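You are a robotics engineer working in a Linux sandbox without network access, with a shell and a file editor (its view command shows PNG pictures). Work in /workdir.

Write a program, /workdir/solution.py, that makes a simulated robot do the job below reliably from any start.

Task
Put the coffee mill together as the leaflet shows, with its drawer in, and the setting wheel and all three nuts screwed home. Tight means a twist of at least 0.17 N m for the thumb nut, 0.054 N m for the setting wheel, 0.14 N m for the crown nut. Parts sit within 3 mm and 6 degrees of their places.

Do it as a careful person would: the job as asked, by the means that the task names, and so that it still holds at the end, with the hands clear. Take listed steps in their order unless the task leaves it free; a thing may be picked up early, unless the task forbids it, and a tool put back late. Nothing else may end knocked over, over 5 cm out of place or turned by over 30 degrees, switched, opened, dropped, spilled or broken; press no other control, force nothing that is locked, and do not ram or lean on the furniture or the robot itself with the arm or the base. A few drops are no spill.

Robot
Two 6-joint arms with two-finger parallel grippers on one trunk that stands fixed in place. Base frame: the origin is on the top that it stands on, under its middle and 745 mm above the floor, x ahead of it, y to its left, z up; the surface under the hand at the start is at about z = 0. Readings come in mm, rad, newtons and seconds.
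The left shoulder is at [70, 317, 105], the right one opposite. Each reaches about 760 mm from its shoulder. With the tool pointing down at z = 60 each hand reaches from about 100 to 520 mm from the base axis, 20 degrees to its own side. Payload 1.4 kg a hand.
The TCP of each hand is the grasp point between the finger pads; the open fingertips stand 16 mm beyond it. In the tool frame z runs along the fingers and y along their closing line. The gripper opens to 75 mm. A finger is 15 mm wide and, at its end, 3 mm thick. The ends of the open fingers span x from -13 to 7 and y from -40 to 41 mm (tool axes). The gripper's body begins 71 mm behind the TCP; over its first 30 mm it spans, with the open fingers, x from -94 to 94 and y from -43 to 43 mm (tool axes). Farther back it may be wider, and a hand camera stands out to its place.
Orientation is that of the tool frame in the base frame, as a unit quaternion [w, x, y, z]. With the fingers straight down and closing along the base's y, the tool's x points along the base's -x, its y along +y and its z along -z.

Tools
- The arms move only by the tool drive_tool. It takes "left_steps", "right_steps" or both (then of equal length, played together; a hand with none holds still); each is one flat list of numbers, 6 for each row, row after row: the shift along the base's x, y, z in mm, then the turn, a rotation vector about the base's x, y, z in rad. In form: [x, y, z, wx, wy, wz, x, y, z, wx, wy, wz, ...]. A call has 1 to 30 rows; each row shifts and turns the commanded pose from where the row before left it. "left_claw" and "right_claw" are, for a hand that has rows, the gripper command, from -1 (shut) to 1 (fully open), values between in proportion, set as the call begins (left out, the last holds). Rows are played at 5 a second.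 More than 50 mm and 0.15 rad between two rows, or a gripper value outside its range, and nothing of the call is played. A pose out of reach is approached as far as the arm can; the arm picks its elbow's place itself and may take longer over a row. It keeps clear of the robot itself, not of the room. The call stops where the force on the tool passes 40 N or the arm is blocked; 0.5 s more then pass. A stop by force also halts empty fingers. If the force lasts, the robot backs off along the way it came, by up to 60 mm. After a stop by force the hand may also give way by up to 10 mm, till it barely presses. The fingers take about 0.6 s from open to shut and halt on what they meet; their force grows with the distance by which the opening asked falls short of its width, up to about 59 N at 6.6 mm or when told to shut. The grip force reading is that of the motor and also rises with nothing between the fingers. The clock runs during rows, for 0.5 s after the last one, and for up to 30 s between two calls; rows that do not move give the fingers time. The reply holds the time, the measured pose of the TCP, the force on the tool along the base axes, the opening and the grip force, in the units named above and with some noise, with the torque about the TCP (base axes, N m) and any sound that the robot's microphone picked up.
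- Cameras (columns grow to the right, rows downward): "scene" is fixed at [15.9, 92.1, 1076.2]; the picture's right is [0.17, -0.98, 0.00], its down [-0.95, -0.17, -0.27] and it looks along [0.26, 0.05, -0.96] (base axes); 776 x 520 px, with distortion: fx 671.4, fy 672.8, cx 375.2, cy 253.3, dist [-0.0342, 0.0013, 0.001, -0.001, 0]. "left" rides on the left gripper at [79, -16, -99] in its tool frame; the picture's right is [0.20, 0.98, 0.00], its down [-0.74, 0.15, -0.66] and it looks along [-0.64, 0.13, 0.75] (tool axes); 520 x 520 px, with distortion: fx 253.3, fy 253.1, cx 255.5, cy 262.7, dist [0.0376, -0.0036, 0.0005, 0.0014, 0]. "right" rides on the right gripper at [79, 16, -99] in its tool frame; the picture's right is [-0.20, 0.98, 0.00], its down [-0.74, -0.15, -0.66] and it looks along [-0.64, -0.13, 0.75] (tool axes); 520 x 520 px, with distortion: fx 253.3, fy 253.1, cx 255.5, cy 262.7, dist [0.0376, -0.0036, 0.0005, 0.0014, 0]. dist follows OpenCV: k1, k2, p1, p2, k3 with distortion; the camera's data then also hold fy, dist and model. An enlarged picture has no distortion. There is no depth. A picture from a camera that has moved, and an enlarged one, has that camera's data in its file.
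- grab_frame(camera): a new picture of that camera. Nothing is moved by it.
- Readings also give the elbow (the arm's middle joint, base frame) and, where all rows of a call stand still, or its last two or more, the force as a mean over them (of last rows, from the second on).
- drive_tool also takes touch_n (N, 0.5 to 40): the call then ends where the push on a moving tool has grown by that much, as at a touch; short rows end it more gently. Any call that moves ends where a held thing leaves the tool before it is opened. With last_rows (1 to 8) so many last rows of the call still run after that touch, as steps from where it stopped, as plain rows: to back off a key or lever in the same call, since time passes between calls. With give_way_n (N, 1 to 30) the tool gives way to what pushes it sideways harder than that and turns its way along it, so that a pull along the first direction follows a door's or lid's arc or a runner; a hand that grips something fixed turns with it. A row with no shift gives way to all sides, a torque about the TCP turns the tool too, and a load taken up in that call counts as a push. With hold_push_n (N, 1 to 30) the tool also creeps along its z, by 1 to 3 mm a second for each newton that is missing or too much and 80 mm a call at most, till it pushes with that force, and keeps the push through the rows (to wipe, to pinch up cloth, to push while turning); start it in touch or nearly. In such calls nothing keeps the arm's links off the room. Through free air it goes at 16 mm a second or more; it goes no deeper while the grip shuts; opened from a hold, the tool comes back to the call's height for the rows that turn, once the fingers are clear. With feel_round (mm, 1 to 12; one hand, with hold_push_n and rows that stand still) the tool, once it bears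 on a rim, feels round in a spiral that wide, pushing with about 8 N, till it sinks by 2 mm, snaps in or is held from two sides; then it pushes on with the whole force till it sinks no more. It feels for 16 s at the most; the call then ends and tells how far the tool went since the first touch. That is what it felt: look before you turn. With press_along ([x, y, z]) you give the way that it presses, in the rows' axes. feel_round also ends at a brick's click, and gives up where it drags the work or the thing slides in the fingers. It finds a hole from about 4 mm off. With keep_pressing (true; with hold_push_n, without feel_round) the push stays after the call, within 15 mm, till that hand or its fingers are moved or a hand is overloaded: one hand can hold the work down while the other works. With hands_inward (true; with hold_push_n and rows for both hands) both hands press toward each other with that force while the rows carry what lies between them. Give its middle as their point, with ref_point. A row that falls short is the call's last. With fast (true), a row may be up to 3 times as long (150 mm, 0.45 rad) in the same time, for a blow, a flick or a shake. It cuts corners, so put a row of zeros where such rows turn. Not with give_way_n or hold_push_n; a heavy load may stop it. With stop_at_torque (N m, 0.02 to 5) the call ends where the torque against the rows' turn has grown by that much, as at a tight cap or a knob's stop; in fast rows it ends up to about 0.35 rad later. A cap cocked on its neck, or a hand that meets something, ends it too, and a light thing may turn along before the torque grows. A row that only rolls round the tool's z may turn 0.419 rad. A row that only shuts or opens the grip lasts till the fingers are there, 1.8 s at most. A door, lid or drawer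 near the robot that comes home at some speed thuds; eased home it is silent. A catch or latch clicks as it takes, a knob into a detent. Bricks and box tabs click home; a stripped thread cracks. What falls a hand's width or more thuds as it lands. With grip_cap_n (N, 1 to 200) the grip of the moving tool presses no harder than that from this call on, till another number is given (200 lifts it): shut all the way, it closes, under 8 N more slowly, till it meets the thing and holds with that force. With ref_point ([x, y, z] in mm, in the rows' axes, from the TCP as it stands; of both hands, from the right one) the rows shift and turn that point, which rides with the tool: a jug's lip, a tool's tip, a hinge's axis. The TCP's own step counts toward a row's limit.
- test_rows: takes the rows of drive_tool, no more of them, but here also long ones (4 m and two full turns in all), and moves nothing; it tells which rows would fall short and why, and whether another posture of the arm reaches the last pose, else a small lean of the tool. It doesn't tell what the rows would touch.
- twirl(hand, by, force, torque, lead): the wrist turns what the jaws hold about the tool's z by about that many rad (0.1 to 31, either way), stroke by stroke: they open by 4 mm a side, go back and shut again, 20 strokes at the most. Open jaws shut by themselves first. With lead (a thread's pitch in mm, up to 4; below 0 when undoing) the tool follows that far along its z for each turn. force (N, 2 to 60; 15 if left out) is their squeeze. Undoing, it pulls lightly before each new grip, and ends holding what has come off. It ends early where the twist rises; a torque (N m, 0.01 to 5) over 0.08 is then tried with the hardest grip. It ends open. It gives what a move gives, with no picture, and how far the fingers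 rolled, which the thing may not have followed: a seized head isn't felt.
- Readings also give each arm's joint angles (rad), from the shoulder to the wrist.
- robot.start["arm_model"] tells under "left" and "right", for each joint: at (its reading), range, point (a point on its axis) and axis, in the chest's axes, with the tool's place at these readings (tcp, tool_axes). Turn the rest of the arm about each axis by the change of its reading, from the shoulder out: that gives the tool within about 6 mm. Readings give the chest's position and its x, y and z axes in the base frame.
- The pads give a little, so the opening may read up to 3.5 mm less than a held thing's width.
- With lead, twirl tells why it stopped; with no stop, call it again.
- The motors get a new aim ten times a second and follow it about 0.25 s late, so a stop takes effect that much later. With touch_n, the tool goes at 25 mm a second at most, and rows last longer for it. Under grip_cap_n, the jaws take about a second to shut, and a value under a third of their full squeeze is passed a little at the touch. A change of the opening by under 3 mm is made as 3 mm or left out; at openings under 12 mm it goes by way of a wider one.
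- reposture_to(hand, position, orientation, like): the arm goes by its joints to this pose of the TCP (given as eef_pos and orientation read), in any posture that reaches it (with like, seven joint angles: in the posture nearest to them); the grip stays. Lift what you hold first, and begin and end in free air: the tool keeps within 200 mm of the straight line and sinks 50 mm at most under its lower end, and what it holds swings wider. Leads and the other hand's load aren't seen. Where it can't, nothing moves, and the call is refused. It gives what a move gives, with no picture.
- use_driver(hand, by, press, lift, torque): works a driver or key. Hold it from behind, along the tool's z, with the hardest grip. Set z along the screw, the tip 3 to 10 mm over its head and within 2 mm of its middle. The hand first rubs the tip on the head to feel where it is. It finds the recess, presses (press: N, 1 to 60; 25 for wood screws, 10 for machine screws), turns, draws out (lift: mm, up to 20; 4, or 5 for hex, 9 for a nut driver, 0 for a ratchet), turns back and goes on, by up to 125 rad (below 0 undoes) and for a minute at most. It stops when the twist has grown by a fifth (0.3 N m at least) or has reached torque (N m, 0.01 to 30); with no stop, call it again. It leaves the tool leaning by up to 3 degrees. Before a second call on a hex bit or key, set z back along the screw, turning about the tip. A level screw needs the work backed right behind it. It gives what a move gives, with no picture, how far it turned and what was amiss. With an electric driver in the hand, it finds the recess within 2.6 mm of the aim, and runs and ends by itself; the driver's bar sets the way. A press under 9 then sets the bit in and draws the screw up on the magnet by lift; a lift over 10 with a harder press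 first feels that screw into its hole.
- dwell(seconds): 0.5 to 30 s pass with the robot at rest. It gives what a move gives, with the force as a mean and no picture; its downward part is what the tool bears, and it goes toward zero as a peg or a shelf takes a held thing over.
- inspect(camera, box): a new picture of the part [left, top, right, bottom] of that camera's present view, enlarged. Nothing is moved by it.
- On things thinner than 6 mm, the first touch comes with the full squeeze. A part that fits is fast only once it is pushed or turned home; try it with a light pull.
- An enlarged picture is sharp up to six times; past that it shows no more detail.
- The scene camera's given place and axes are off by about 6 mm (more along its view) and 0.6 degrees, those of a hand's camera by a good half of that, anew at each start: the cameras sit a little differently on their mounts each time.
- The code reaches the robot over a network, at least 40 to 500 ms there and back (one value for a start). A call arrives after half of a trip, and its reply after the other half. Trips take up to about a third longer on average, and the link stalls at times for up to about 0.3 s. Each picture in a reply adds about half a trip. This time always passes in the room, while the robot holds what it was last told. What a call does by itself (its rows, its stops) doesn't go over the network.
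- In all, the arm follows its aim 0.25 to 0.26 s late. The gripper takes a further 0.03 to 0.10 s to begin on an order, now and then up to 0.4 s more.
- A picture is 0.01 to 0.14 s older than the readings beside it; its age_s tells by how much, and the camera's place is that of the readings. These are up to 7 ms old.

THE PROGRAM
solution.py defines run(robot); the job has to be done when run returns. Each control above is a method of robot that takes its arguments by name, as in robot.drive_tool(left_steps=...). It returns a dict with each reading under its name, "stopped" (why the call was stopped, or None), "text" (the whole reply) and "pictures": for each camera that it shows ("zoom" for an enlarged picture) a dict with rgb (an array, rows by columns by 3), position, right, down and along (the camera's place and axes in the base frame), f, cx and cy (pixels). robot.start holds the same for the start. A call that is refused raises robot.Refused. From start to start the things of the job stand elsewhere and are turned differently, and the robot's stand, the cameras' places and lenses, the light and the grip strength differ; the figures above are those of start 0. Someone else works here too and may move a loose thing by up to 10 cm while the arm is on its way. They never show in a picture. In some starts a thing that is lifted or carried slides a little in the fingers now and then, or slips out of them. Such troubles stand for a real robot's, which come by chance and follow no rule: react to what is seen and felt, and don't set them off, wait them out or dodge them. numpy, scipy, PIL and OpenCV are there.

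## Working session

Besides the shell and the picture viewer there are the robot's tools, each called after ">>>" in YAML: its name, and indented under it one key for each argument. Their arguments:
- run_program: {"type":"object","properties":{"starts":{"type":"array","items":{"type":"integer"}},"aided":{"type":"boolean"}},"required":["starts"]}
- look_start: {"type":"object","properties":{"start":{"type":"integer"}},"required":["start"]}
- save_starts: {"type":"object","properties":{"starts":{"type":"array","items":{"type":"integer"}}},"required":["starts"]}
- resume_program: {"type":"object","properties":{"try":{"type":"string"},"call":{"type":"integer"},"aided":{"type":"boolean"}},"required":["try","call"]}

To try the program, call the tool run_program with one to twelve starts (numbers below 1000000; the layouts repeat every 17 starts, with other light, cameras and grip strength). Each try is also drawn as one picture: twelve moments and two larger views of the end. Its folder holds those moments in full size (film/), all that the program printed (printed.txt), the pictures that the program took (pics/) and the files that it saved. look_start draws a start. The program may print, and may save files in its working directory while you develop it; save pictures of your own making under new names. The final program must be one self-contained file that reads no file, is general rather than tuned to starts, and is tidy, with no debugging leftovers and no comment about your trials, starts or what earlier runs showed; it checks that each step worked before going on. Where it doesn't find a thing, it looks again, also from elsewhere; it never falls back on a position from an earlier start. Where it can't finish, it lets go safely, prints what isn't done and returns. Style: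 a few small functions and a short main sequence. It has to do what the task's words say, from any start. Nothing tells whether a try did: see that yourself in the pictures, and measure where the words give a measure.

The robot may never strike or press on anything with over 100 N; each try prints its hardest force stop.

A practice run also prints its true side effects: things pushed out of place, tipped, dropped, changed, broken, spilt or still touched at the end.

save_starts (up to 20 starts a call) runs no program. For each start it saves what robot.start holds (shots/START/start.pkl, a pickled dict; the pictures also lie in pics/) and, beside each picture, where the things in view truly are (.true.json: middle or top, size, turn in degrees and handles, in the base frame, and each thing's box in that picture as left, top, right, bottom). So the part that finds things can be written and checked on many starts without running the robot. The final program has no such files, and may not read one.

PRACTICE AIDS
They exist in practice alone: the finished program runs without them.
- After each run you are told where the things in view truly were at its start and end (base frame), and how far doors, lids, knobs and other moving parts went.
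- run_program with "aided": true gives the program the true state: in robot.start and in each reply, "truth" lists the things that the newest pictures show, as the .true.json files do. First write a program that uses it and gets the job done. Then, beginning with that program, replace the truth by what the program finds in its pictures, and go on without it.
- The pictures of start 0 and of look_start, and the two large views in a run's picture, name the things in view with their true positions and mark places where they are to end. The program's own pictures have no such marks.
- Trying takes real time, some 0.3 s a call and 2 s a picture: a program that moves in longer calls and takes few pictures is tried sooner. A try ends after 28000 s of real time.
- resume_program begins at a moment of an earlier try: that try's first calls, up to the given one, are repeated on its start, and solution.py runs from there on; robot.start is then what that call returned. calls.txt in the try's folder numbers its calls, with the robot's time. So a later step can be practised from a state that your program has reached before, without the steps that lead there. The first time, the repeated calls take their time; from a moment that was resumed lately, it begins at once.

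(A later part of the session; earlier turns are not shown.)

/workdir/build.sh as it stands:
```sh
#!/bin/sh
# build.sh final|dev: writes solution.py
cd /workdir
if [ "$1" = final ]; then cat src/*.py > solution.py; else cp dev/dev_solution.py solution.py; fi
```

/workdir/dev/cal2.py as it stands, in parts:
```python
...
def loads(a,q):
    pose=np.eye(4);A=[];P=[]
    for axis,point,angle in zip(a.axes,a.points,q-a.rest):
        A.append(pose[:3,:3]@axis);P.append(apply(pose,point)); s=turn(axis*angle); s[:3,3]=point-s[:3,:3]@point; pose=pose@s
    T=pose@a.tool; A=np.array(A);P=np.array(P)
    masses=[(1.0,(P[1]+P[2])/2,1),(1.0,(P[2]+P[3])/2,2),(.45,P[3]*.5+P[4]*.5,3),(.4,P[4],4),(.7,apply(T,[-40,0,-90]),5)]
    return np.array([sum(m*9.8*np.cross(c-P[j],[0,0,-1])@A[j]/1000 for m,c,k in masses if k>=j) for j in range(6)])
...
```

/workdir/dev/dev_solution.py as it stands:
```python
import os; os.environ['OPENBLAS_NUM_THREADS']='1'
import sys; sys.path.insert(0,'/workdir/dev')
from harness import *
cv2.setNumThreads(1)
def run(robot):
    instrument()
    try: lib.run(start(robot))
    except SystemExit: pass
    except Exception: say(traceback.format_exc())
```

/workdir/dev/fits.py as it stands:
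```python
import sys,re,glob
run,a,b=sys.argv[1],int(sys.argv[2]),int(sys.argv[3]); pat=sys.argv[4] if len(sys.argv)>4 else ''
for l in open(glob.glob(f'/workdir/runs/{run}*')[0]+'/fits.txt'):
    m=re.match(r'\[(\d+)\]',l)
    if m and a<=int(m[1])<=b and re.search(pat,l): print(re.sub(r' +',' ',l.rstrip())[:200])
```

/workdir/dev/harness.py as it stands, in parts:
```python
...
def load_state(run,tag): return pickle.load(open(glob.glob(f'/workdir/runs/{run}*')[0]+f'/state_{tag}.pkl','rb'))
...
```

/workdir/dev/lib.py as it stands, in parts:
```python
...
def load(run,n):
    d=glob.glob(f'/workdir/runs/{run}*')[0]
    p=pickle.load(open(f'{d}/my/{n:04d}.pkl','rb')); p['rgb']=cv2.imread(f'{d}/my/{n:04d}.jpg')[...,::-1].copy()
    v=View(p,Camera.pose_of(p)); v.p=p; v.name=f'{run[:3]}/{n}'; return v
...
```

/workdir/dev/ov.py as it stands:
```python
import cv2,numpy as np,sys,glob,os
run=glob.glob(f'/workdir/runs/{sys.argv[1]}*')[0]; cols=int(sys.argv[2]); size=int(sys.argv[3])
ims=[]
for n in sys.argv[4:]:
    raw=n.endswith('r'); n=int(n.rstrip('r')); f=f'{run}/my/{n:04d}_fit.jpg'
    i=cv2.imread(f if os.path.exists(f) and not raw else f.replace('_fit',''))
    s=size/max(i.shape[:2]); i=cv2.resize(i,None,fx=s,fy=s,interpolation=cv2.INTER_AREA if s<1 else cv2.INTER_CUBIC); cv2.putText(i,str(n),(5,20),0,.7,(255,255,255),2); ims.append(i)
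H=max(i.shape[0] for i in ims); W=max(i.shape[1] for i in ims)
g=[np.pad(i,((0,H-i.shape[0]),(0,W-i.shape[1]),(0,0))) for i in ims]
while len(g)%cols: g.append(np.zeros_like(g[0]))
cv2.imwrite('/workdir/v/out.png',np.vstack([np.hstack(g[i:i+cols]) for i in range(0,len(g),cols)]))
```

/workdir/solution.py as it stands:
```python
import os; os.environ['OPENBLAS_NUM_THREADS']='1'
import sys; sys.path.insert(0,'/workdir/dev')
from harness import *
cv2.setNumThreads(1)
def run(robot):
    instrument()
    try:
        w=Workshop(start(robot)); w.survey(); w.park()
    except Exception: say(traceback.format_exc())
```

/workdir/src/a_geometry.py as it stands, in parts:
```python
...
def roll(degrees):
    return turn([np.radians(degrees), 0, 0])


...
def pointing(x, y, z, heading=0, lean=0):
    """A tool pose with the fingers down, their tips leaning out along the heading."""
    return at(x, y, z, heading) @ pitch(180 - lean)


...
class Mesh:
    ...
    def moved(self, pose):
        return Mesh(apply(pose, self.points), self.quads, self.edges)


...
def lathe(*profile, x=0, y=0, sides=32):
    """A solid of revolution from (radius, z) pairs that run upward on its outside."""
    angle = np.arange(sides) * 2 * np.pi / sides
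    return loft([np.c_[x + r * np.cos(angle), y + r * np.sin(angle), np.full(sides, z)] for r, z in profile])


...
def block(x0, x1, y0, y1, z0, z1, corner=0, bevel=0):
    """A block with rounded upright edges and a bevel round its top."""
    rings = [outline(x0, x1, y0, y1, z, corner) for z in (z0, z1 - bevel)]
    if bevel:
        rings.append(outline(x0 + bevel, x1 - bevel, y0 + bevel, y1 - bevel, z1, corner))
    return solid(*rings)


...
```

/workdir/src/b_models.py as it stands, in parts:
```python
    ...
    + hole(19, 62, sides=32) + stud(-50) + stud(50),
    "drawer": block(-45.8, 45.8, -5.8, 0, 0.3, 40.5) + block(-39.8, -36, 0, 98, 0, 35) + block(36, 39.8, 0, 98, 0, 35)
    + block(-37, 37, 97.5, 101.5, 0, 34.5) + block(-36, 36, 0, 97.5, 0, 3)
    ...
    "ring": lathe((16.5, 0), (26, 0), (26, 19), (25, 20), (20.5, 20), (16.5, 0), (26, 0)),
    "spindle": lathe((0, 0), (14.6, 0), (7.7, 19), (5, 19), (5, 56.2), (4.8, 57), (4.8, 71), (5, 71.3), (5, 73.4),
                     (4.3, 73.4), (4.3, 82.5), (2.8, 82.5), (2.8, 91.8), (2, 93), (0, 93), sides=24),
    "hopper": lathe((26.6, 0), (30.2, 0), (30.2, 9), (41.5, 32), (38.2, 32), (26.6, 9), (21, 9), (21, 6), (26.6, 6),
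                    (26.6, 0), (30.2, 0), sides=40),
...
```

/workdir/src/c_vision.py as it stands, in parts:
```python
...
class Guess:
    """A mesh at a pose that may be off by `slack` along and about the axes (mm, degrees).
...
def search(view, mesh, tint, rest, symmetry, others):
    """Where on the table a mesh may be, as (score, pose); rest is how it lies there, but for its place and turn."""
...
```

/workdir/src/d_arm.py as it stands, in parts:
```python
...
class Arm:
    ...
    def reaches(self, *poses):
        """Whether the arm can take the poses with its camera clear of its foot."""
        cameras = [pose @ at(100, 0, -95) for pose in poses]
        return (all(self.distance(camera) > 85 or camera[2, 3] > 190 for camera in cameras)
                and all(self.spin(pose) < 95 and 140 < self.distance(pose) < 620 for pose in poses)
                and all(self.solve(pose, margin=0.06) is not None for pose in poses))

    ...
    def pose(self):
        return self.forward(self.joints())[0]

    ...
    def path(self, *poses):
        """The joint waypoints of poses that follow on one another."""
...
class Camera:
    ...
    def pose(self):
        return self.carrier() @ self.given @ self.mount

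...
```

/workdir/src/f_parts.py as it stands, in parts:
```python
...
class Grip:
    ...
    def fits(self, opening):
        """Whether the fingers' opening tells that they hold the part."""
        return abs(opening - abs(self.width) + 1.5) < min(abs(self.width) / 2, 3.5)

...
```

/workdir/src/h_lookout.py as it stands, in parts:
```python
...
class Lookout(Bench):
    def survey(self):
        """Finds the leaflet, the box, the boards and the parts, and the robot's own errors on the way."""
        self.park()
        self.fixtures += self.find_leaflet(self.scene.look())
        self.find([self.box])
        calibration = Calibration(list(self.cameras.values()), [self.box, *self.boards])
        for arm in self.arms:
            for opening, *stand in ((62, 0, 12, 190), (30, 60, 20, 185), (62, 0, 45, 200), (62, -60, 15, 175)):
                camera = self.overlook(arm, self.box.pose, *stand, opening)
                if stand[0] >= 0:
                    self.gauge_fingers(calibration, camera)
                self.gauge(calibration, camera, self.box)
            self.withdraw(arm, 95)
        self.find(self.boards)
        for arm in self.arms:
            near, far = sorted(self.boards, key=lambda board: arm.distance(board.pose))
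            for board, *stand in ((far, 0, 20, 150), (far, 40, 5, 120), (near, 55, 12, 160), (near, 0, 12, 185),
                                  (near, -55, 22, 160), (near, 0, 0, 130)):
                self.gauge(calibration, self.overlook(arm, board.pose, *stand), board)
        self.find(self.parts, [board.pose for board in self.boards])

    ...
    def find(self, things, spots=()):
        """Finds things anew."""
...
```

View /workdir/v/out.png

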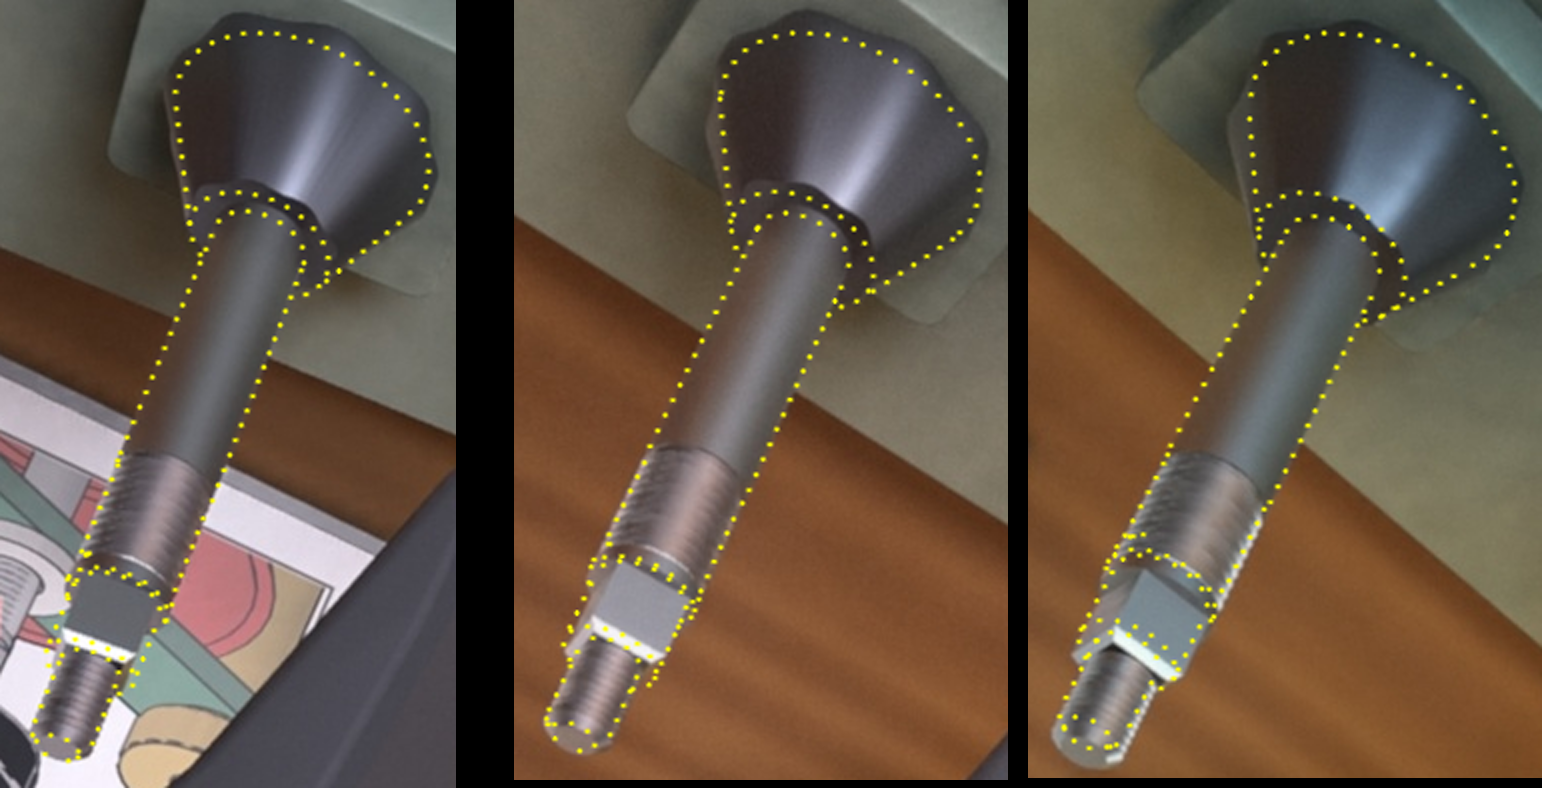

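```bash
cd /workdir; python - <<'EOF'
s=open('dev/ov.py').read()
s=s.replace("    i=cv2.imread(f if os.path.exists(f) and not raw else f.replace('_fit',''))\n","    f=f if os.path.exists(f) and not raw else f.replace('_fit','')\n    if not os.path.exists(f): print('no',n); continue\n    i=cv2.imread(f)\n")
open('dev/ov.py','w').write(s)
s=open('src/b_models.py').read()
old=s[s.index('    "spindle": lathe'):s.index('    "hopper"')]
new='''    "spindle": lathe((0, 0), (15.5, 0), (8, 18), (5, 18), (5, 56.2), (4.8, 57), (4.8, 71), (5, 71.3), (5, 73.6),
                     (4.7, 73.6), (4.7, 82.5), (3, 82.5), (3, 91.8), (2, 93), (0, 93), sides=24),
'''
open('src/b_models.py','w').write(s.replace(old,new))
EOF
python dev/ov.py 047_start120 4 400 6r 7 13r 44r 50 55r 56 62
```

```text
(no output)
```

View /workdir/v/out.png

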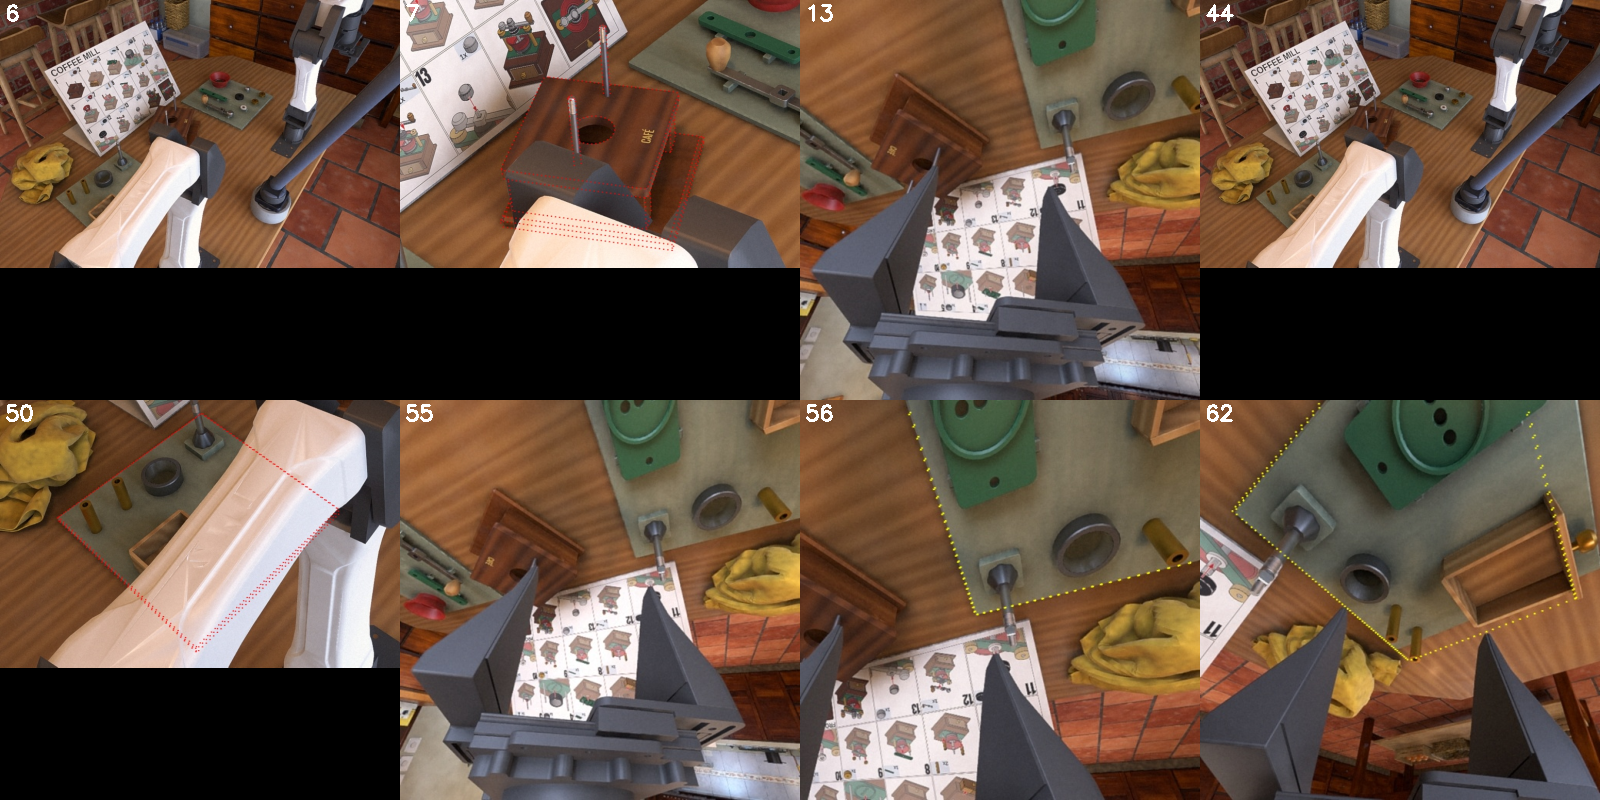

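```bash
cd /workdir; cat > dev/t_dr.py <<'EOF'
from lib import *
import re
def lv(d,n):
    v=load(os.path.basename(d),n); v.pose=pickle.load(open(f'{d}/my/{n:04d}.pose','rb')); return v
data=[]
for d in sorted(glob.glob('/workdir/runs/04[67]*')):
    seen=set(); k=0
    for l in open(d+'/fits.txt'):
        m=re.search(r'fit (sight|locate) \[(\d+)\]\s+drawer ([\d.]+)/\d+ \(([-\d.]+),([-\d.]+),([-\d.]+) yaw ([-\d.]+)',l)
        if m and float(m[3])>.65 and m[2] not in seen and k<(2 if '046' in d else 1):
            seen.add(m[2]); k+=1; v=lv(d,int(m[2])); eye=v.pose[:3,3]; p=np.array([float(m[i]) for i in (4,5,6)])
            rd=v.p['read']; cam=v.p['camera']
            data.append((v,at(*(eye+(p-eye)*(8-eye[2])/(p[2]-eye[2])),float(m[7]))))
print(len(data),[(t['size'],t['foot_top_z']) for t in v.p['truth'] if t['name']=='grounds drawer'])
def mesh(q):
    fw,ft,fz0,fz1,wo,wi,L,h,bl,fl,kr,ke,kz,z0=q
    return (block(-fw,fw,-ft,0,fz0,fz1)+block(-wo,-wi,0,L,z0,h)+block(wi,wo,0,L,z0,h)+block(-wi-1,wi+1,L-.5,bl,z0,h-.5)+block(-wi,wi,0,L-.5,z0,fl)
    +lathe((4,-1),(4,0),(4,6.5),(7.5,7.5),(kr,16.5),(6,ke),(0,ke),sides=20).moved(at(0,-ft,kz)@roll(90)))
def score(q,free=False):
    m=mesh(q); gs=[fit([v],[Guess(m,p,[5,5,8 if free else .5,.3,.3,6])],(),(6,3)) for v,p in data]
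    return (np.mean([g.support for g in gs]),np.array([g.pose[2,3] for g in gs]))
q=np.array([45.8,5.8,.3,40.5,39.8,36,98,35,101.5,3,9,20.4,21.5,0]); best=score(q)[0]; print(best,score(q,True))
for st in (.6,.3,.3):
  for i in range(len(q)):
    for s in (1,-1):
        while True:
            t=q.copy(); t[i]+=s*st; sc=score(t)[0]
            if sc>best+.001: q,best=t,sc
            else: break
  print(q,best,score(q,True))
EOF
cd dev; time python t_dr.py
```

```text
30 [([92.0, 127.0, 41.0], [8.0, 49.0])]
0.6646035504582426 (np.float64(0.6871653856149756), array([5.31, 5.49, 6.89, 6.69, 4.79, 5.28, 6.28, 6.46, 5.86, 6.17, 6.33, 6.67, 5.65, 6.35, 5.8 , 6.19, 5.77, 6.44, 6.71, 5.97, 6.35, 6.25, 6.14, 6.69, 4.37, 3.81, 4.62, 5.44, 5.97, 4.46]))
[ 46.4   5.8   0.3  40.5  39.8  36.   98.   34.4 102.1   3.    9.   20.4  21.5   0. ] 0.6904329958183227 (np.float64(0.7150336963038766), array([4.54, 4.84, 6.49, 6.42, 4.28, 4.61, 5.8 , 5.9 , 5.41, 5.68, 5.77, 6.19, 5.18, 5.83, 5.31, 5.67, 5.28, 5.9 , 6.76, 6.2 , 6.12, 6.07, 5.78, 6.24, 4.63, 3.76, 4.83, 6.02, 6.23, 4.84]))
[ 46.1   5.5   0.6  40.5  39.8  36.   97.7  34.1 102.4   3.3   9.   20.4  21.5   0. ] 0.7286320412367644 (np.float64(0.7279694190155331), array([5.54, 5.5 , 7.27, 7.07, 5.12, 5.25, 6.48, 6.53, 6.2 , 6.27, 6.79, 6.75, 6.09, 6.4 , 6.1 , 6.33, 6.01, 6.48, 7.34, 6.49, 6.92, 6.81, 6.48, 6.8 , 5.31, 4.34, 5.19, 6.98, 6.86, 5.44]))
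[ 45.8   5.2   0.6  40.5  39.8  36.   97.7  34.1 102.4   3.3   9.   20.1  21.2   0. ] 0.7382624838623199 (np.float64(0.7321658124378059), array([6.33, 5.97, 7.8 , 7.5 , 5.69, 5.77, 7.  , 7.  , 6.86, 6.74, 7.33, 7.2 , 6.71, 6.85, 6.75, 6.83, 6.59, 6.93, 7.72, 6.88, 7.37, 7.2 , 7.04, 7.24, 5.92, 4.61, 6.37, 6.81, 7.39, 5.65]))
real	0m15.675s
user	0m15.750s
sys	0m0.064s
```

```bash
cd /workdir; python - <<'EOF'
s=open('src/b_models.py').read()
old=s[s.index('    "drawer": block'):s.index('    "seat"')]
new='''    "drawer": block(-45.8, 45.8, -5.3, 0, 0.6, 40.5) + block(-39.8, -36, 0, 97.7, 0, 34.1) + block(36, 39.8, 0, 97.7, 0, 34.1)
    + block(-37, 37, 97.2, 102.2, 0, 33.6) + block(-36, 36, 0, 97.2, 0, 3.3)
    + lathe((4, -1), (4, 0), (4, 6.5), (7.5, 7.5), (9, 16.5), (6, 20.2), (0, 20.2), sides=20).moved(
        at(0, -5.3, 21.2) @ roll(90)),
'''
open('src/b_models.py','w').write(s.replace(old,new))
s=open('src/h_lookout.py').read()
s=s.replace('''        self.find(self.boards)
        for arm in self.arms:
''','''        self.find(self.boards)
        for board in self.boards:
            self.find([board], [board.pose])
        for arm in self.arms:
''')
open('src/h_lookout.py','w').write(s)
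EOF
cat > dev/t_reach.py <<'EOF'
from harness import *
w,n=load_state('047_start119','cal'); a=w.arms[0]
for lean in (0,10,15,25,35):
    print(lean,[(r,max([z for z in range(100,400,10) if a.reaches(at(*a.foot)@pointing(r,0,z,0,lean))],default=0)) for r in (150,200,250,300,350,400,450)])
EOF
cd dev; python t_reach.py
```

```text
0 [(150, 150), (200, 160), (250, 160), (300, 150), (350, 130), (400, 0), (450, 0)]
10 [(150, 170), (200, 190), (250, 200), (300, 190), (350, 180), (400, 150), (450, 110)]
15 [(150, 190), (200, 210), (250, 220), (300, 220), (350, 210), (400, 180), (450, 150)]
25 [(150, 220), (200, 250), (250, 260), (300, 260), (350, 260), (400, 240), (450, 210)]
35 [(150, 260), (200, 290), (250, 310), (300, 310), (350, 310), (400, 290), (450, 270)]
```

```bash
cd /workdir; ./build.sh dev
```

```text
(no output)
```

>>> run_program:
  starts: [120,125]
  aided: true

```text
start 120: the program ran to its end; ended at 1954 s after 1248 calls; force stops 0; side effects: none; picture: runs/048_start120/film.png
truly, at the start (base frame, mm): mill box middle [395.0, -87.0, 69.0], turned -66.0 degrees; grounds drawer middle [296.0, 275.0, 29.0], turned -94.0 degrees; burr seat middle [294.0, 141.0, 21.0], turned -4.0 degrees; burr ring middle [431.0, 200.0, 18.0], turned -94.0 degrees; burr spindle middle [431.0, 124.0, 64.0], turned -94.0 degrees; bean hopper middle [425.0, -420.0, 24.0], turned -91.0 degrees; brass pillar middle [443.0, 302.0, 33.0], turned -94.0 degrees; brass pillar middle [440.0, 256.0, 33.0], turned -94.0 degrees; bearing bridge middle [398.0, -330.0, 19.0], turned -1.0 degrees; thrust washer middle [263.0, -326.0, 18.0], turned -91.0 degrees; mill crank middle [338.0, -265.0, 34.0], turned -1.0 degrees; thumb nut middle [246.0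, -386.0, 14.0], turned -91.0 degrees; thumb nut middle [245.0, -441.0, 14.0], turned -91.0 degrees; setting wheel middle [311.0, -383.0, 13.0], turned -91.0 degrees; crown nut middle [310.0, -442.0, 17.0], turned -91.0 degrees; crank board middle [347.0, -353.0, 8.0], turned -91.0 degrees
truly, at the end (base frame, mm): mill box middle [241.0, -82.0, 69.0], turned 103.0 degrees; grounds drawer middle [255.0, -80.0, 31.0], turned 103.0 degrees; burr seat middle [232.0, -84.0, 66.0], turned 103.0 degrees; burr ring middle [233.0, -84.0, 77.0], turned -167.0 degrees; burr spindle middle [233.0, -84.0, 111.0], turned -170.0 degrees; bean hopper middle [233.0, -84.0, 97.0], turned -77.0 degrees; brass pillar middle [222.0, -36.0, 92.0], turned -161.0 degrees; brass pillar middle [244.0, -134.0, 92.0], turned 122.0 degrees; bearing bridge middle [233.0, -84.0, 120.0], turned 103.0 degrees; mill crank middle [229.0, -64.0, 161.0], turned 100.0 degrees; thumb nut middle [222.0, -35.0, 129.0], turned 46.0 degrees; thumb nut middle [244.0, -133.0, 129.0], turned 10.0 degrees; setting wheel middle [233.0, -84.0, 133.0], turned -22.0 degrees; crown nut middle [233.0, -84.0, 160.0], turned 25.0 degrees; crank board middle [347.0, -353.0, 8.0], turned -91.0 degrees
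Trouble with the burr seat: the box isn't where it was.
Stopped: the drawer doesn't stay shut. Not done: drawer.

start 125: the program ran to its end; ended at 1768 s after 1172 calls; force stops 0; side effects: none; picture: runs/048_start125/film.png
truly, at the start (base frame, mm): mill box middle [377.0, 183.0, 69.0], turned -96.0 degrees; grounds drawer middle [283.0, 522.0, 29.0], turned -94.0 degrees; burr seat middle [280.0, 388.0, 21.0], turned -4.0 degrees; burr ring middle [418.0, 446.0, 18.0], turned -94.0 degrees; burr spindle middle [417.0, 370.0, 64.0], turned -94.0 degrees; bean hopper middle [421.0, -191.0, 24.0], turned -88.0 degrees; brass pillar middle [430.0, 548.0, 33.0], turned -94.0 degrees; brass pillar middle [427.0, 502.0, 33.0], turned -94.0 degrees; bearing bridge middle [389.0, -102.0, 19.0], turned 2.0 degrees; thrust washer middle [254.0, -106.0, 18.0], turned -88.0 degrees; mill crank middle [326.0, -41.0, 34.0], turned 2.0 degrees; thumb nut middle [241.0, -166.0, 14.0], turned -88.0 degrees; thumb nut middle [242.0, -221.0, 14.0], turned -88.0 degrees; setting wheel middle [305.0, -159.0, 13.0], turned -88.0 degrees; crown nut middle [307.0, -219.0, 17.0], turned -88.0 degrees; crank board middle [340.0, -128.0, 8.0], turned -88.0 degrees
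truly, at the end (base frame, mm): mill box middle [229.0, 90.0, 69.0], turned -92.0 degrees; grounds drawer middle [214.0, 91.0, 31.0], turned -92.0 degrees; burr seat middle [237.0, 91.0, 66.0], turned -92.0 degrees; burr ring middle [237.0, 91.0, 77.0], turned -148.0 degrees; burr spindle middle [237.0, 91.0, 111.0], turned -179.0 degrees; bean hopper middle [237.0, 91.0, 97.0], turned -91.0 degrees; brass pillar middle [238.0, 140.0, 92.0], turned -175.0 degrees; brass pillar middle [236.0, 41.0, 92.0], turned 178.0 degrees; bearing bridge middle [237.0, 91.0, 120.0], turned -92.0 degrees; mill crank middle [237.0, 71.0, 161.0], turned -92.0 degrees; thumb nut middle [236.0, 40.0, 129.0], turned -54.0 degrees; thumb nut middle [239.0, 140.0, 129.0], turned -32.0 degrees; setting wheel middle [237.0, 91.0, 133.0], turned -68.0 degrees; crown nut middle [237.0, 91.0, 160.0], turned 2.0 degrees; burr board middle [343.0, 456.0, 11.0], turned -94.0 degrees
Trouble with the burr ring: the burr ring doesn't go down.
Trouble with the burr ring: the burr ring has slipped.
Trouble with the burr ring: there is no room to put down the burr ring.
```

```bash
cd /workdir; for d in runs/048*; do echo "#### $d"; grep -v "  found\|saved" $d/out.txt | cut -c1-220; done
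```

```text
#### runs/048_start120
[3 t=13]   leaflet 3 [[[765.0, 133.0], [515.0, 130.0], [520.0, -296.0], [770.0, -293.0]]]
[10 t=16]   NOT found box [6]
[52 t=104]   NOT found second board [44]
[108 t=199] cal [3 2 3 2 4 4 2 4 3 1 2 3 2 1 3 5 4 1 3 1 3 3 2 1 3 1] cpu 69
[108 t=199] == drawer cpu 69
[116 t=250]   took left 3.3 r 255 spin 11 hold [ 0.  0. -1. -0. -0.  0.]
[135 t=284]    MOVED mill box [395. -88.  69.] [352. -72.  69.] -111.0 0
[136 t=285]    MOVED mill box [352. -72.  69.] [344. -70.  69.] -113.0 0
[142 t=291]   box right (335.0,-75.0,0.0 yaw -120.0 tilt 0.0) (348.8,-74.9,0.7 yaw -113.5 tilt 0.0)
[160 t=317]   box right (335.0,-75.0,0.0 yaw -120.0 tilt 0.0) (341.7,-77.9,1.0 yaw -119.3 tilt 0.0)
[168 t=327]   took left 16.7 r 234 spin 1 hold [ 0. -1. -1. -0. -0. -1.]
[222 t=382]   sits True [-0.3 -1.5  0.   0.   0.  -0.4] [([-0.7, -62.1, 10.8], 0.0, 0)]
[222 t=382] == burr seat cpu 77
[232 t=411]    MOVED mill box [344. -78.  69.] [266. -67.  69.] 168.0 0
[240 t=417] TROUBLE the box isn't where it was ['attach', 'draw_near', 'move_box', 'slide_box', 'sight'] [([294.0, 141.0, 21.0], -4.0, 0, [16.0, 25.0])]
[250 t=449] == burr seat cpu 90
[261 t=480]    MOVED mill box [262. -65.  69.] [245. -78.  69.] 106.0 0
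[268 t=486]   box right (230.0,-90.0,0.0 yaw 100.0 tilt 0.0) (234.1,-83.2,0.4 yaw 102.8 tilt 0.0)
[272 t=498]   drawer out 6.8 [([-0.3, -67.5, 10.8], -1.0, 0, [10.0, 51.0])]
[283 t=512]   drawer out 1.7 [([-1.0, -60.0, 10.8], 0.0, 0, [10.0, 51.0])]
[297 t=538]   took right 61.5 r 495 spin 66 hold [-0. -0. -2.  0. -0.  0.]
[334 t=577]   peck 69.7
[337 t=580]   peck 71.6
[342 t=588]   peck 69.9
[347 t=596]   peck 70.9
[350 t=600]   rub 1
[356 t=602]   sits True [  0.1   0.3   0.    0.    0.  179.9] [([0.2, 0.7, 62.5], 0.0, 0)]
[356 t=602] == burr ring cpu 100
[366 t=622]   took left 51.2 r 383 spin 11 hold [-2. -0. -3. -0.  1. -0.]
[386 t=644]   sits True [  0.1   0.2   0.    0.    0.  180. ] [([0.2, 0.7, 67.0], 90.0, 0)]
[386 t=644] == spindle cpu 103
[395 t=656]   took left 9.0 r 412 spin 4 hold [-1.  0. -2.  0. -0. -1.]
[411 t=672]   peck 72.9
[417 t=675]   sits True [   0.5   -0.2    0.    -0.    -0.  -132.9] [([-0.0, -0.3, 69.5], 129.0, 0)]
[417 t=675] == hopper cpu 107
[426 t=692]   took right 36.1 r 377 spin 2 hold [-1.  1.  0. -1. -2. -0.]
[453 t=727]   sits True [  0.1  -0.3   0.   -0.   -0.  -90.4] [([-0.0, -0.3, 81.0], 179.0, 0)]
[453 t=727] == first pillar cpu 111
[463 t=743]   took left 12.9 r 384 spin 3 hold [ 1. -0. -2.  0.  0. -1.]
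[481 t=782]   took right 12.3 r 305 spin 5 hold [ 1. -0. -1.  0. -0.  0.]
[513 t=814]   sits True [ -0.3  -0.1   0.    0.    0.  103.4] [([322.3, -295.0, 7.6], 162.0, 0), ([-50.5, -0.0, 66.7], 19.0, 0)]
[513 t=814] == second pillar cpu 119
[529 t=837]   took left 12.8 r 380 spin 4 hold [-0. -0. -3. -0.  0. -0.]
[561 t=873]   sits True [  -0.3   -0.     0.    -0.    -0.  -164.6] [([49.5, -0.2, 66.7], 96.0, 0), ([-50.5, -0.0, 66.7], 19.0, 0)]
[561 t=873] == bridge cpu 125
[569 t=884]   took right 19.6 r 331 spin 4 hold [-1.  0. -1. -0.  0. -0.]
[604 t=923]   sits True [-0.  -0.4  0.   0.   0.  -0. ] [([-0.0, -0.3, 118.0], 0.0, 0)]
[604 t=923] == first thumb nut cpu 130
[612 t=936]   took right 22.4 r 228 spin 7 hold [ 1. -0.  0. -0. -0.  1.]
[696 t=1094]    >> drive_tool stopped in row 19 (right hand): the torque grew by the amount asked; the commanded pose is now the measured one stopped in row 19 (right hand): the torque grew by the amount asked; the comma
[700 t=1099]   tighten True 123.4
[704 t=1101]   sits True [ 0.1  0.3  0.1  0.   0.  15.1] [([-298.4, 49.8, 8.0], 167.0, 0), ([-50.5, -0.8, 123.0], -93.0, 0)]
[704 t=1101] == second thumb nut cpu 142
[712 t=1113]   took right 23.8 r 200 spin 22 hold [ 1. -1.  0.  0. -0. -0.]
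[805 t=1290]    >> drive_tool stopped in row 17 (right hand): the torque grew by the amount asked; the commanded pose is now the measured one stopped in row 17 (right hand): the torque grew by the amount asked; the comma
[808 t=1294]   tighten True 123.4
[812 t=1296]   sits True [-0.  -0.3 -0.2  0.   0.  43.6] [([50.1, -0.6, 123.0], -57.0, 0), ([-50.4, 0.0, 123.0], -93.0, 0)]
[812 t=1296] == thrust washer cpu 151
[821 t=1308]   took right 19.9 r 198 spin 22 hold [-0. -0. -2.  0.  0.  0.]
[841 t=1330]   peck 143.0
[850 t=1334]   sits True [  0.2   0.1   0.    0.    0.  -59.3] [([-0.1, -0.3, 123.0], -158.0, 0)]
[850 t=1334] == setting wheel cpu 156
[858 t=1347]   took right 31.1 r 260 spin 1 hold [-0.  0.  1.  0.  0.  0.]
[880 t=1371]   peck 150.6
[883 t=1374]   peck 151.1
[962 t=1504]   tighten True 126.9
[966 t=1506]   sits True [-0.3  0.1  0.8  0.   0.  15.5] [([-0.1, -0.3, 128.0], -116.0, 0)]
[966 t=1506] == crank cpu 168
[981 t=1528]   took right 19.7 r 253 spin 9 hold [-0.  0. -2. -0.  0. -0.]
[1007 t=1551]   sits True [-0.  -0.5  0.   0.   0.   0. ] [([0.2, 0.1, 143.0], 0.0, 0)]
[1007 t=1551] == crown nut cpu 174
[1016 t=1565]   took right 19.7 r 281 spin 1 hold [-0.  0. -1. -0.  1.  0.]
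[1173 t=1841]   tighten True 150.6
[1177 t=1843]   sits True [ 0.1 -0.1  0.7  0.   0.  12.2] [([-0.1, -0.3, 151.5], -124.0, 0)]
[1188 t=1856]   crank -1.3 [([-0.0, 0.2, 143.0], -3.0, 0, [143.0, 179.0])]
[1192 t=1866]   drawer out 2.0 [([-1.2, -60.9, 10.8], 0.0, 0, [10.0, 51.0])]
[1205 t=1885]   drawer out 2.2 [([-1.2, -60.9, 10.8], 0.0, 0, [10.0, 51.0])]
[1216 t=1900]   drawer out 3.1 [([-1.2, -60.9, 10.8], 0.0, 0, [10.0, 51.0])]
[1230 t=1919]   drawer out 3.8 [([-1.2, -60.9, 10.8], 0.0, 0, [10.0, 51.0])]
#### runs/048_start125
[3 t=12]   leaflet 3 [[[766.0, 290.0], [516.0, 292.0], [513.0, -130.0], [763.0, -132.0]]]
[89 t=172] cal [2 1 4 4 3 3 3 2 1 7 2 2 2 2 1 2 2 1 2 1 2 2 2 1 3 1] cpu 53
[89 t=172] == drawer cpu 53
[99 t=231]    MOVED mill box [378. 183.  69.] [329.  93.  69.] -91.0 0
[106 t=236]   box left (335.0,90.0,0.0 yaw -90.0 tilt 0.0) (338.6,92.0,0.2 yaw -89.9 tilt 0.0)
[115 t=250]   took left 16.8 r 274 spin 59 hold [ 0. -1. -1.  0.  0.  1.]
[152 t=287]   sits True [ 0.3 -1.2  0.   0.   0.  -0.1] [([0.2, -60.8, 10.8], 0.0, 0)]
[152 t=287] == burr seat cpu 61
[162 t=313]    MOVED mill box [342.  90.  69.] [232.  93.  69.] -92.0 0
[169 t=319]   box left (230.0,90.0,0.0 yaw -90.0 tilt 0.0) (237.7,91.9,0.0 yaw -90.3 tilt 0.0)
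[172 t=323]   drawer out 0.7 [([0.3, -61.8, 10.8], 0.0, 0, [10.0, 51.0])]
[180 t=336]   took left 61.5 r 233 spin 26 hold [ 0. -0. -1.  0. -0. -0.]
[204 t=360]   peck 122.3
[219 t=369]   peck 77.4
[228 t=373]   sits True [-0.2 -0.2  0.   0.   0.   0.1] [([-0.1, -0.5, 62.5], 0.0, 0)]
[228 t=373] == burr ring cpu 68
[237 t=386]   took left 51.2 r 380 spin 27 hold [-2. -0. -4. -0.  1. -1.]
[260 t=410]   peck 69.1
[265 t=416]   peck 69.1
[276 t=427]   peck 68.6
[281 t=434]   peck 68.5
[286 t=440]   peck 68.7
[291 t=448]   peck 68.6
[296 t=455]   peck 68.6
[298 t=455] TROUBLE the burr ring doesn't go down ['attach', 'put_down', 'lower'] [([235.0, 94.0, 79.0], 179.0, 0, [69.0, 89.0])]
[303 t=470]    >> drive_tool None heard: thud
[305 t=470] == burr ring cpu 84
[305 t=470] TROUBLE the burr ring has slipped ['attach', 'fetch', 'check_hold', 'held'] [([275.0, 417.0, 18.0], -61.0, 0, [8.0, 28.0])]
[317 t=495]   sits False [ 0.   0.   0.   0.   0.  -0.5] [([-325.8, 33.8, 8.0], 30.0, 0)]
[323 t=499] == burr ring cpu 96
[323 t=499] TROUBLE there is no room to put down the burr ring ['attach', 'fetch', 'put_aside'] [([275.0, 417.0, 18.0], -61.0, 0, [8.0, 28.0])]
[334 t=520]   NOT found burr ring [330]
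[340 t=527]   NOT found burr ring [336]
[346 t=535]   NOT found burr ring [342]
[351 t=554] == burr ring cpu 116
[359 t=566]   took left 51.0 r 237 spin 33 hold [-0. -0.  1. -0.  0. -0.]
[381 t=595]   sits True [-0.6 -0.2  0.   0.   0.   0. ] [([-1.2, 0.5, 67.0], -56.0, 0)]
[381 t=595] == spindle cpu 120
[390 t=607]   took left 9.0 r 359 spin 0 hold [-0. -0. -0.  0. -0. -0.]
[411 t=624]   sits True [-1.2  0.   0.   0.   0.  29.4] [([-1.2, 0.5, 69.5], -61.0, 0)]
[411 t=624] == hopper cpu 123
[419 t=640]   took right 35.3 r 381 spin 1 hold [-1.  0. -1. -0.  0. -1.]
[444 t=670]   sits True [-0.5 -0.1  0.   0.   0.  90.4] [([-1.2, 0.5, 81.0], 0.0, 0)]
[444 t=670] == first pillar cpu 127
[456 t=686]   took left 12.6 r 445 spin 1 hold [ 1. -0.  0. -0.  0.  0.]
[485 t=718]   sits True [ 0.2 -0.2  0.   0.   0.  31.2] [([-50.1, -0.4, 66.7], -83.0, 0), ([-413.4, 183.3, 7.6], -3.0, 0)]
[485 t=718] == second pillar cpu 132
[495 t=731]   took left 12.4 r 416 spin 0 hold [-0. -0. -0.  0.  1. -0.]
[526 t=765]   sits True [-0.3  0.   0.   0.   0.  13. ] [([-50.1, -0.4, 66.7], -83.0, 0), ([49.9, 0.4, 66.7], -91.0, 0)]
[526 t=765] == bridge cpu 137
[536 t=782]   took left 19.5 r 520 spin 53 hold [ 0. -0. -2.  1.  1.  0.]
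[561 t=811]   peck 136.9
[565 t=816]   peck 143.0
[572 t=822]   peck 138.9
[581 t=828]   peck 122.6
[587 t=830]   sits True [-0.2 -0.4  0.   0.   0.  -0.1] [([-1.1, -0.5, 118.0], 0.0, 0)]
[587 t=830] == first thumb nut cpu 145
[598 t=850]   took left 22.9 r 552 spin 2 hold [-0.  0. -1.  0.  0.  0.]
[682 t=1003]    >> drive_tool stopped in row 16 (left hand): the torque grew by the amount asked; the commanded pose is now the measured one stopped in row 16 (left hand): the torque grew by the amount asked; the command
[686 t=1007]   tighten True 123.4
[690 t=1009]   sits True [  0.2   0.2  -0.2   0.    0.  161.7] [([257.4, 13.5, 8.0], 4.0, 0), ([-50.3, -0.3, 123.0], 60.0, 0)]
[690 t=1009] == second thumb nut cpu 155
[702 t=1028]   took left 22.5 r 499 spin 4 hold [-0.  1.  0. -0. -0. -0.]
[788 t=1184]    >> drive_tool stopped in row 20 (left hand): the torque grew by the amount asked; the commanded pose is now the measured one stopped in row 20 (left hand): the torque grew by the amount asked; the command
[792 t=1188]   tighten True 123.5
[796 t=1190]   sits True [  0.1  -0.3  -0.2   0.    0.  150.8] [([50.7, 0.3, 123.0], 38.0, 0), ([-49.3, -0.2, 123.0], 60.0, 0)]
[796 t=1190] == thrust washer cpu 167
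[808 t=1210]   took left 19.3 r 449 spin 6 hold [-0.  1.  1. -0.  1. -0.]
[831 t=1236]   peck 143.2
[840 t=1240]   sits True [ -0.2   0.8   0.    0.    0.  104.2] [([-0.3, 0.5, 123.0], 23.0, 0)]
[840 t=1240] == setting wheel cpu 173
[853 t=1260]   took left 30.9 r 520 spin 0 hold [-0. -1.  1.  0.  0. -0.]
[945 t=1402]   tighten True 126.9
[949 t=1404]   sits True [ -0.7  -0.6   0.6   0.    0.  148.9] [([-1.3, -0.5, 128.0], 5.0, 0)]
[949 t=1404] == crank cpu 185
[966 t=1434]   took left 19.5 r 419 spin 55 hold [ 1. -0. -1. -0.  0. -0.]
[992 t=1460]   sits True [-0.9 -0.7  0.   0.   0.   0.2] [([-1.6, -0.2, 143.0], 1.0, 0)]
[992 t=1460] == crown nut cpu 192
[1000 t=1472]   took right 19.7 r 264 spin 1 hold [-0.  0. -1. -1. -0.  1.]
[1020 t=1512]   took left 20.2 r 304 spin 2 hold [-0. -0. -1. -0.  0. -0.]
[1150 t=1729]   tighten True 150.8
[1154 t=1731]   sits True [ -0.2  -0.9   0.9   0.    0.  178. ] [([-1.3, -0.5, 151.5], 71.0, 0)]
[1165 t=1743]   crank -1.0 [([-1.6, 0.2, 143.0], 0.0, 0, [143.0, 179.0])]
[1168 t=1747]   drawer out 0.9 [([-0.5, -61.9, 10.8], 0.0, 0, [10.0, 51.0])]
```

```bash
cd /workdir; python - <<'EOF'
import json,collections,os,time
for d in ('runs/048_start120','runs/048_start125','runs/046_start119','runs/047_start119'):
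    t=collections.Counter(); n=collections.Counter()
    for l in open(d+'/log.jsonl'):
        r=json.loads(l); t[r['name']]+=r['wall']; n[r['name']]+=1
    print(d,{k:(n[k],round(t[k])) for k in t}, time.ctime(os.path.getmtime(d+'/my/0003.jpg')) if os.path.exists(d+'/my/0003.jpg') else '', time.ctime(os.path.getmtime(d+'/log.jsonl')))
EOF
nproc; uptime; df -h /workdir | tail -1
```

```text
runs/048_start120 {'drive_tool': (753, 2483), 'inspect': (495, 365)} Tue Dec 29 14:34:01 2026 Tue Dec 29 15:24:42 2026
runs/048_start125 {'drive_tool': (676, 2280), 'inspect': (496, 335)} Tue Dec 29 14:34:01 2026 Tue Dec 29 15:20:59 2026
runs/046_start119 {'inspect': (446, 460), 'drive_tool': (666, 2768)}  Tue Dec 29 13:20:13 2026
runs/047_start119 {'drive_tool': (41, 118), 'inspect': (53, 70)} Tue Dec 29 14:24:52 2026 Tue Dec 29 14:29:41 2026
2
 15:26:49 up 10:24,  0 users,  load average: 0.15, 0.12, 0.10
/dev/vda        252G  5.8G   76G   8% /
```

```bash
cd /workdir; python dev/fits.py 048_start125 228 360 | cut -c1-210 | grep -v "fit locate" | head -120
```

```text
[228] fit fit_mill [227, 228] seat 0.82/1228 [ 0.2 -0.2 -0.1 -0. -0. -0.1] - 0.78/957 [ 0.4 -0.5 -0.2 0.2 0. -0.1] [-0. 0. 0.] [-0. -0. -0.1]
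[228] saved burr_seat call 228
[237] fit check_hold [237] ring 0.76/601 (411.1,450.9,24.9 yaw -2.9 tilt 1.6)[ 0.5 0.3 -0. -0.1 -0.3 0.5]
[237] fit check_hold [237] ring 0.76/601 (411.1,450.9,24.9 yaw -2.9 tilt 1.6)[ 0.4 0.3 -0.2 -0.1 -0.3 0.5]
[240] fit check_hold [240] ring 0.78/573 (241.6,94.1,92.2 yaw -90.0 tilt 0.3)[ 0. 0. -0. 0.1 -0. 0.1]
[240] fit check_hold [240] ring 0.78/573 (241.6,94.1,92.2 yaw -90.0 tilt 0.3)[ 0. 0.2 0. 0.1 -0. 0.2]
[242] fit fit_mill [241, 242] ring 0.87/311 [-0.2 0.4 0.3 0.4 0.2 -0.2] - 0.80/1857 [ 0.4 -0.8 -0.4 -0.1 -0. -0. ] [-0. -0. -0.] [0.1 0.2 0.1]
[242] seen (-1.73,1.62,92.1) yaw -0.1 tilt 0.4 [-0.2 -0.24 62. ] [([-2.2, 1.5, 92.0], -90.0, 0)]
[246] fit fit_mill [245, 246] ring 0.77/654 [ 0.1 -0.2 -0.1 -0.3 -0.1 -0.1] - 0.78/415 [-0.2 1.1 -0.2 0.4 0.1 -0. ] seat 0.72/761 [ 0. 0.3 -0.3 -0. 0.1 -0.1] [-0. -0. -0.] [0.1 0.1 0.1]
[246] seen (0.39,-0.08,77.2) yaw -0.1 tilt 1.2 [ 0.01 -0.23 62. ] [([-0.1, -0.5, 77.0], -90.0, 1)]
[251] fit fit_mill [250, 251] ring 0.77/663 [ 0. 0. 0. -0. -0. 0.] - 0.79/414 [ 0.1 0.1 0.3 0.3 0.1 -0.1] seat 0.75/772 [ 0.1 0.4 0.4 -0.2 -0.1 0.2] [-0. 0. -0.] [0.3 0.1 0.2]
[251] seen (-0.04,-0.18,77.3) yaw -0.3 tilt 0.2 [-0.26 -0.22 62. ] [([-0.1, -0.5, 77.0], -91.0, 0)]
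[254] fit fit_mill [253, 254] ring 0.87/548 [ 0. 0. 0. -0. -0. -0.] - 0.82/437 [ 0. -0.2 -0.2 0.4 0.1 0.1] seat 0.79/709 [-0. -0.5 -0.1 -0. 0.1 -0.1] [-0. -0. 0.] [ 0.1 0.1 -0.1]
[254] seen (-0.61,-0.59,69.0) yaw -0.3 tilt 0.1 [-0.11 -0.34 62. ] [([-1.1, -0.5, 69.0], -91.0, 0)]
[257] fit fit_mill [256, 257] ring 0.89/543 [ 0. -0. -0. 0. 0. -0.3] - 0.81/437 [ 0.1 -0.1 -0.2 0.5 0.1 0. ] seat 0.81/708 [ 0.1 -0.1 -0. -0.1 0. -0. ] [-0. -0. -0.] [ 0. 0. -0.]
[257] seen (-0.61,-0.59,69.0) yaw -0.6 tilt 0.1 [-0.09 -0.35 62. ] [([-1.1, -0.5, 69.0], -91.0, 0)]
[262] fit fit_mill [261, 262] ring 0.85/582 [-0.1 0.2 0.1 0.1 0.1 -0.1] - 0.83/437 [-0. -0. -0.2 0.5 0.2 0. ] seat 0.78/716 [-0. -0.2 -0.1 -0.2 0. -0.1] [-0. -0. 0.] [-0. 0. -0.1]
[262] seen (-0.25,-0.13,69.1) yaw -0.7 tilt 0.5 [ 0.01 -0.34 62. ] [([-0.1, -0.5, 69.0], -91.0, 1)]
[267] fit fit_mill [266, 267] ring 0.89/575 [-0. 0. 0. 0.1 0. -0.2] - 0.83/440 [-0.1 -0. -0.1 0.5 0.2 -0. ] seat 0.78/705 [-0.1 0.2 0.1 -0.1 0.1 -0. ] [-0. -0. -0.] [0. 0.1 0. ]
[267] seen (-0.26,-0.39,69.0) yaw -0.8 tilt 0.2 [-0.24 -0.48 62. ] [([-0.1, -0.5, 69.0], -90.0, 0)]
[270] fit fit_mill [269, 270] ring 0.88/575 [ 0. -0. 0. -0. 0. 0.3] - 0.83/441 [ 0.1 -0.1 -0.4 0.5 0.2 0. ] seat 0.78/710 [ 0.1 -0.1 -0.2 -0.2 -0. -0. ] [-0. -0. -0.] [-0. -0. -0.]
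[270] seen (-0.19,-0.37,68.9) yaw -0.5 tilt 0.3 [-0.2 -0.48 62. ] [([-0.1, -0.5, 69.0], -90.0, 0)]
[273] fit fit_mill [272, 273] ring 0.89/575 [-0. -0. -0. -0. 0. 0.] - 0.86/441 [ 0.1 -0.1 -0.2 0.5 0.2 0. ] seat 0.78/713 [ 0.1 -0.1 -0.1 -0.2 0. 0. ] [-0. -0. -0.] [-0. -0. -0.]
[273] seen (-0.14,-0.39,68.9) yaw -0.6 tilt 0.4 [-0.17 -0.48 62. ] [([-0.1, -0.5, 69.0], -90.0, 0)]
[278] fit fit_mill [277, 278] ring 0.82/571 [ 0.1 -0.1 -0.1 -0.1 -0.1 -0. ] - 0.83/435 [ 0.1 -0.2 -0.2 0.5 0.2 -0.1] seat 0.78/711 [-0. -0. -0. -0.2 0. -0.1] [-0. -0. 0.] [-0. -0. -0.]
[278] seen (-0.02,-0.27,68.9) yaw -0.6 tilt 0.2 [-0.33 -0.61 62. ] [([-0.1, -0.5, 69.0], -90.0, 1)]
[283] fit fit_mill [282, 283] ring 0.83/573 [-0. 0. 0. -0.1 -0. -0.1] - 0.83/438 [ 0.2 0.1 -0.1 0.5 0.2 0.1] seat 0.76/715 [ 0.3 0.4 0. -0.2 0. 0.1] [-0. 0. -0.] [-0. -0. 0.]
[283] seen (0.27,-0.37,69.0) yaw -0.7 tilt 0.1 [-0.53 -0.46 62. ] [([-0.1, -0.5, 69.0], -91.0, 0)]
[288] fit fit_mill [287, 288] ring 0.87/542 [-0. -0. -0. 0. -0. 0.2] - 0.81/435 [-0. -0.4 -0.2 0.4 0.2 0. ] seat 0.81/693 [-0.1 -0.3 0. -0.2 0. 0. ] [-0. -0. 0.] [0. 0. 0.]
[288] seen (-1.33,-0.55,68.9) yaw -0.5 tilt 0.2 [-0.5 -0.49 62. ] [([-1.1, -0.5, 69.0], -91.0, 1)]
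[293] fit fit_mill [292, 293] ring 0.83/570 [-0. 0. 0. -0. 0.1 -0.1] - 0.83/437 [ 0. -0. -0. 0.5 0.2 -0.1] seat 0.76/707 [-0. 0. 0.1 -0.2 0. -0.1] [-0. -0. 0.] [-0. -0. -0.]
[293] seen (0.12,-0.22,68.8) yaw -0.6 tilt 0.2 [-0.51 -0.48 62. ] [([-0.1, -0.5, 69.0], -90.0, 0)]
[298] fit fit_mill [297, 298] ring 0.88/535 [ 0. -0. -0. 0. -0. -0.] - 0.83/440 [ 0.1 -0.1 -0.1 0.5 0.2 0. ] seat 0.85/667 [ 0.1 0. 0. -0.1 0. 0.1] [-0. -0. -0.] [ 0. 0. -0.]
[298] seen (-1.80,-0.47,69.0) yaw -0.5 tilt 0.0 [-0.53 -0.46 62. ] [([-2.1, -0.5, 69.0], -90.0, 0)]
[315] fit fit_mill [314, 315] ring 0.26/706 [ 0.3 -0. -0.9 1.4 -0.9 -1.9] - 0.84/1670 [ 0.7 -0.3 -1.1 0.1 0. -0.7] [-0. -0. 0.] [ 0.6 0.3 -0.3]
[317] fit fit_mill [316, 317] ring 0.24/689 [-0.4 0.4 -0.2 -0.7 0.6 -0.8] - 0.83/1653 [ 0.3 -0.2 -0.3 0.1 -0. 0. ] [-0. -0. 0.] [ 0.1 -0. -0. ]
[359] fit check_hold [359] ring 0.77/598 (266.4,417.8,27.9 yaw -3.2 tilt 1.7)[ 0.3 0.3 -0.2 -0.2 -0.1 0.2]
[359] fit check_hold [359] ring 0.77/598 (266.4,417.8,27.9 yaw -3.2 tilt 1.7)[ 0.5 0.3 -0.6 -0.2 -0.1 0.2]
```

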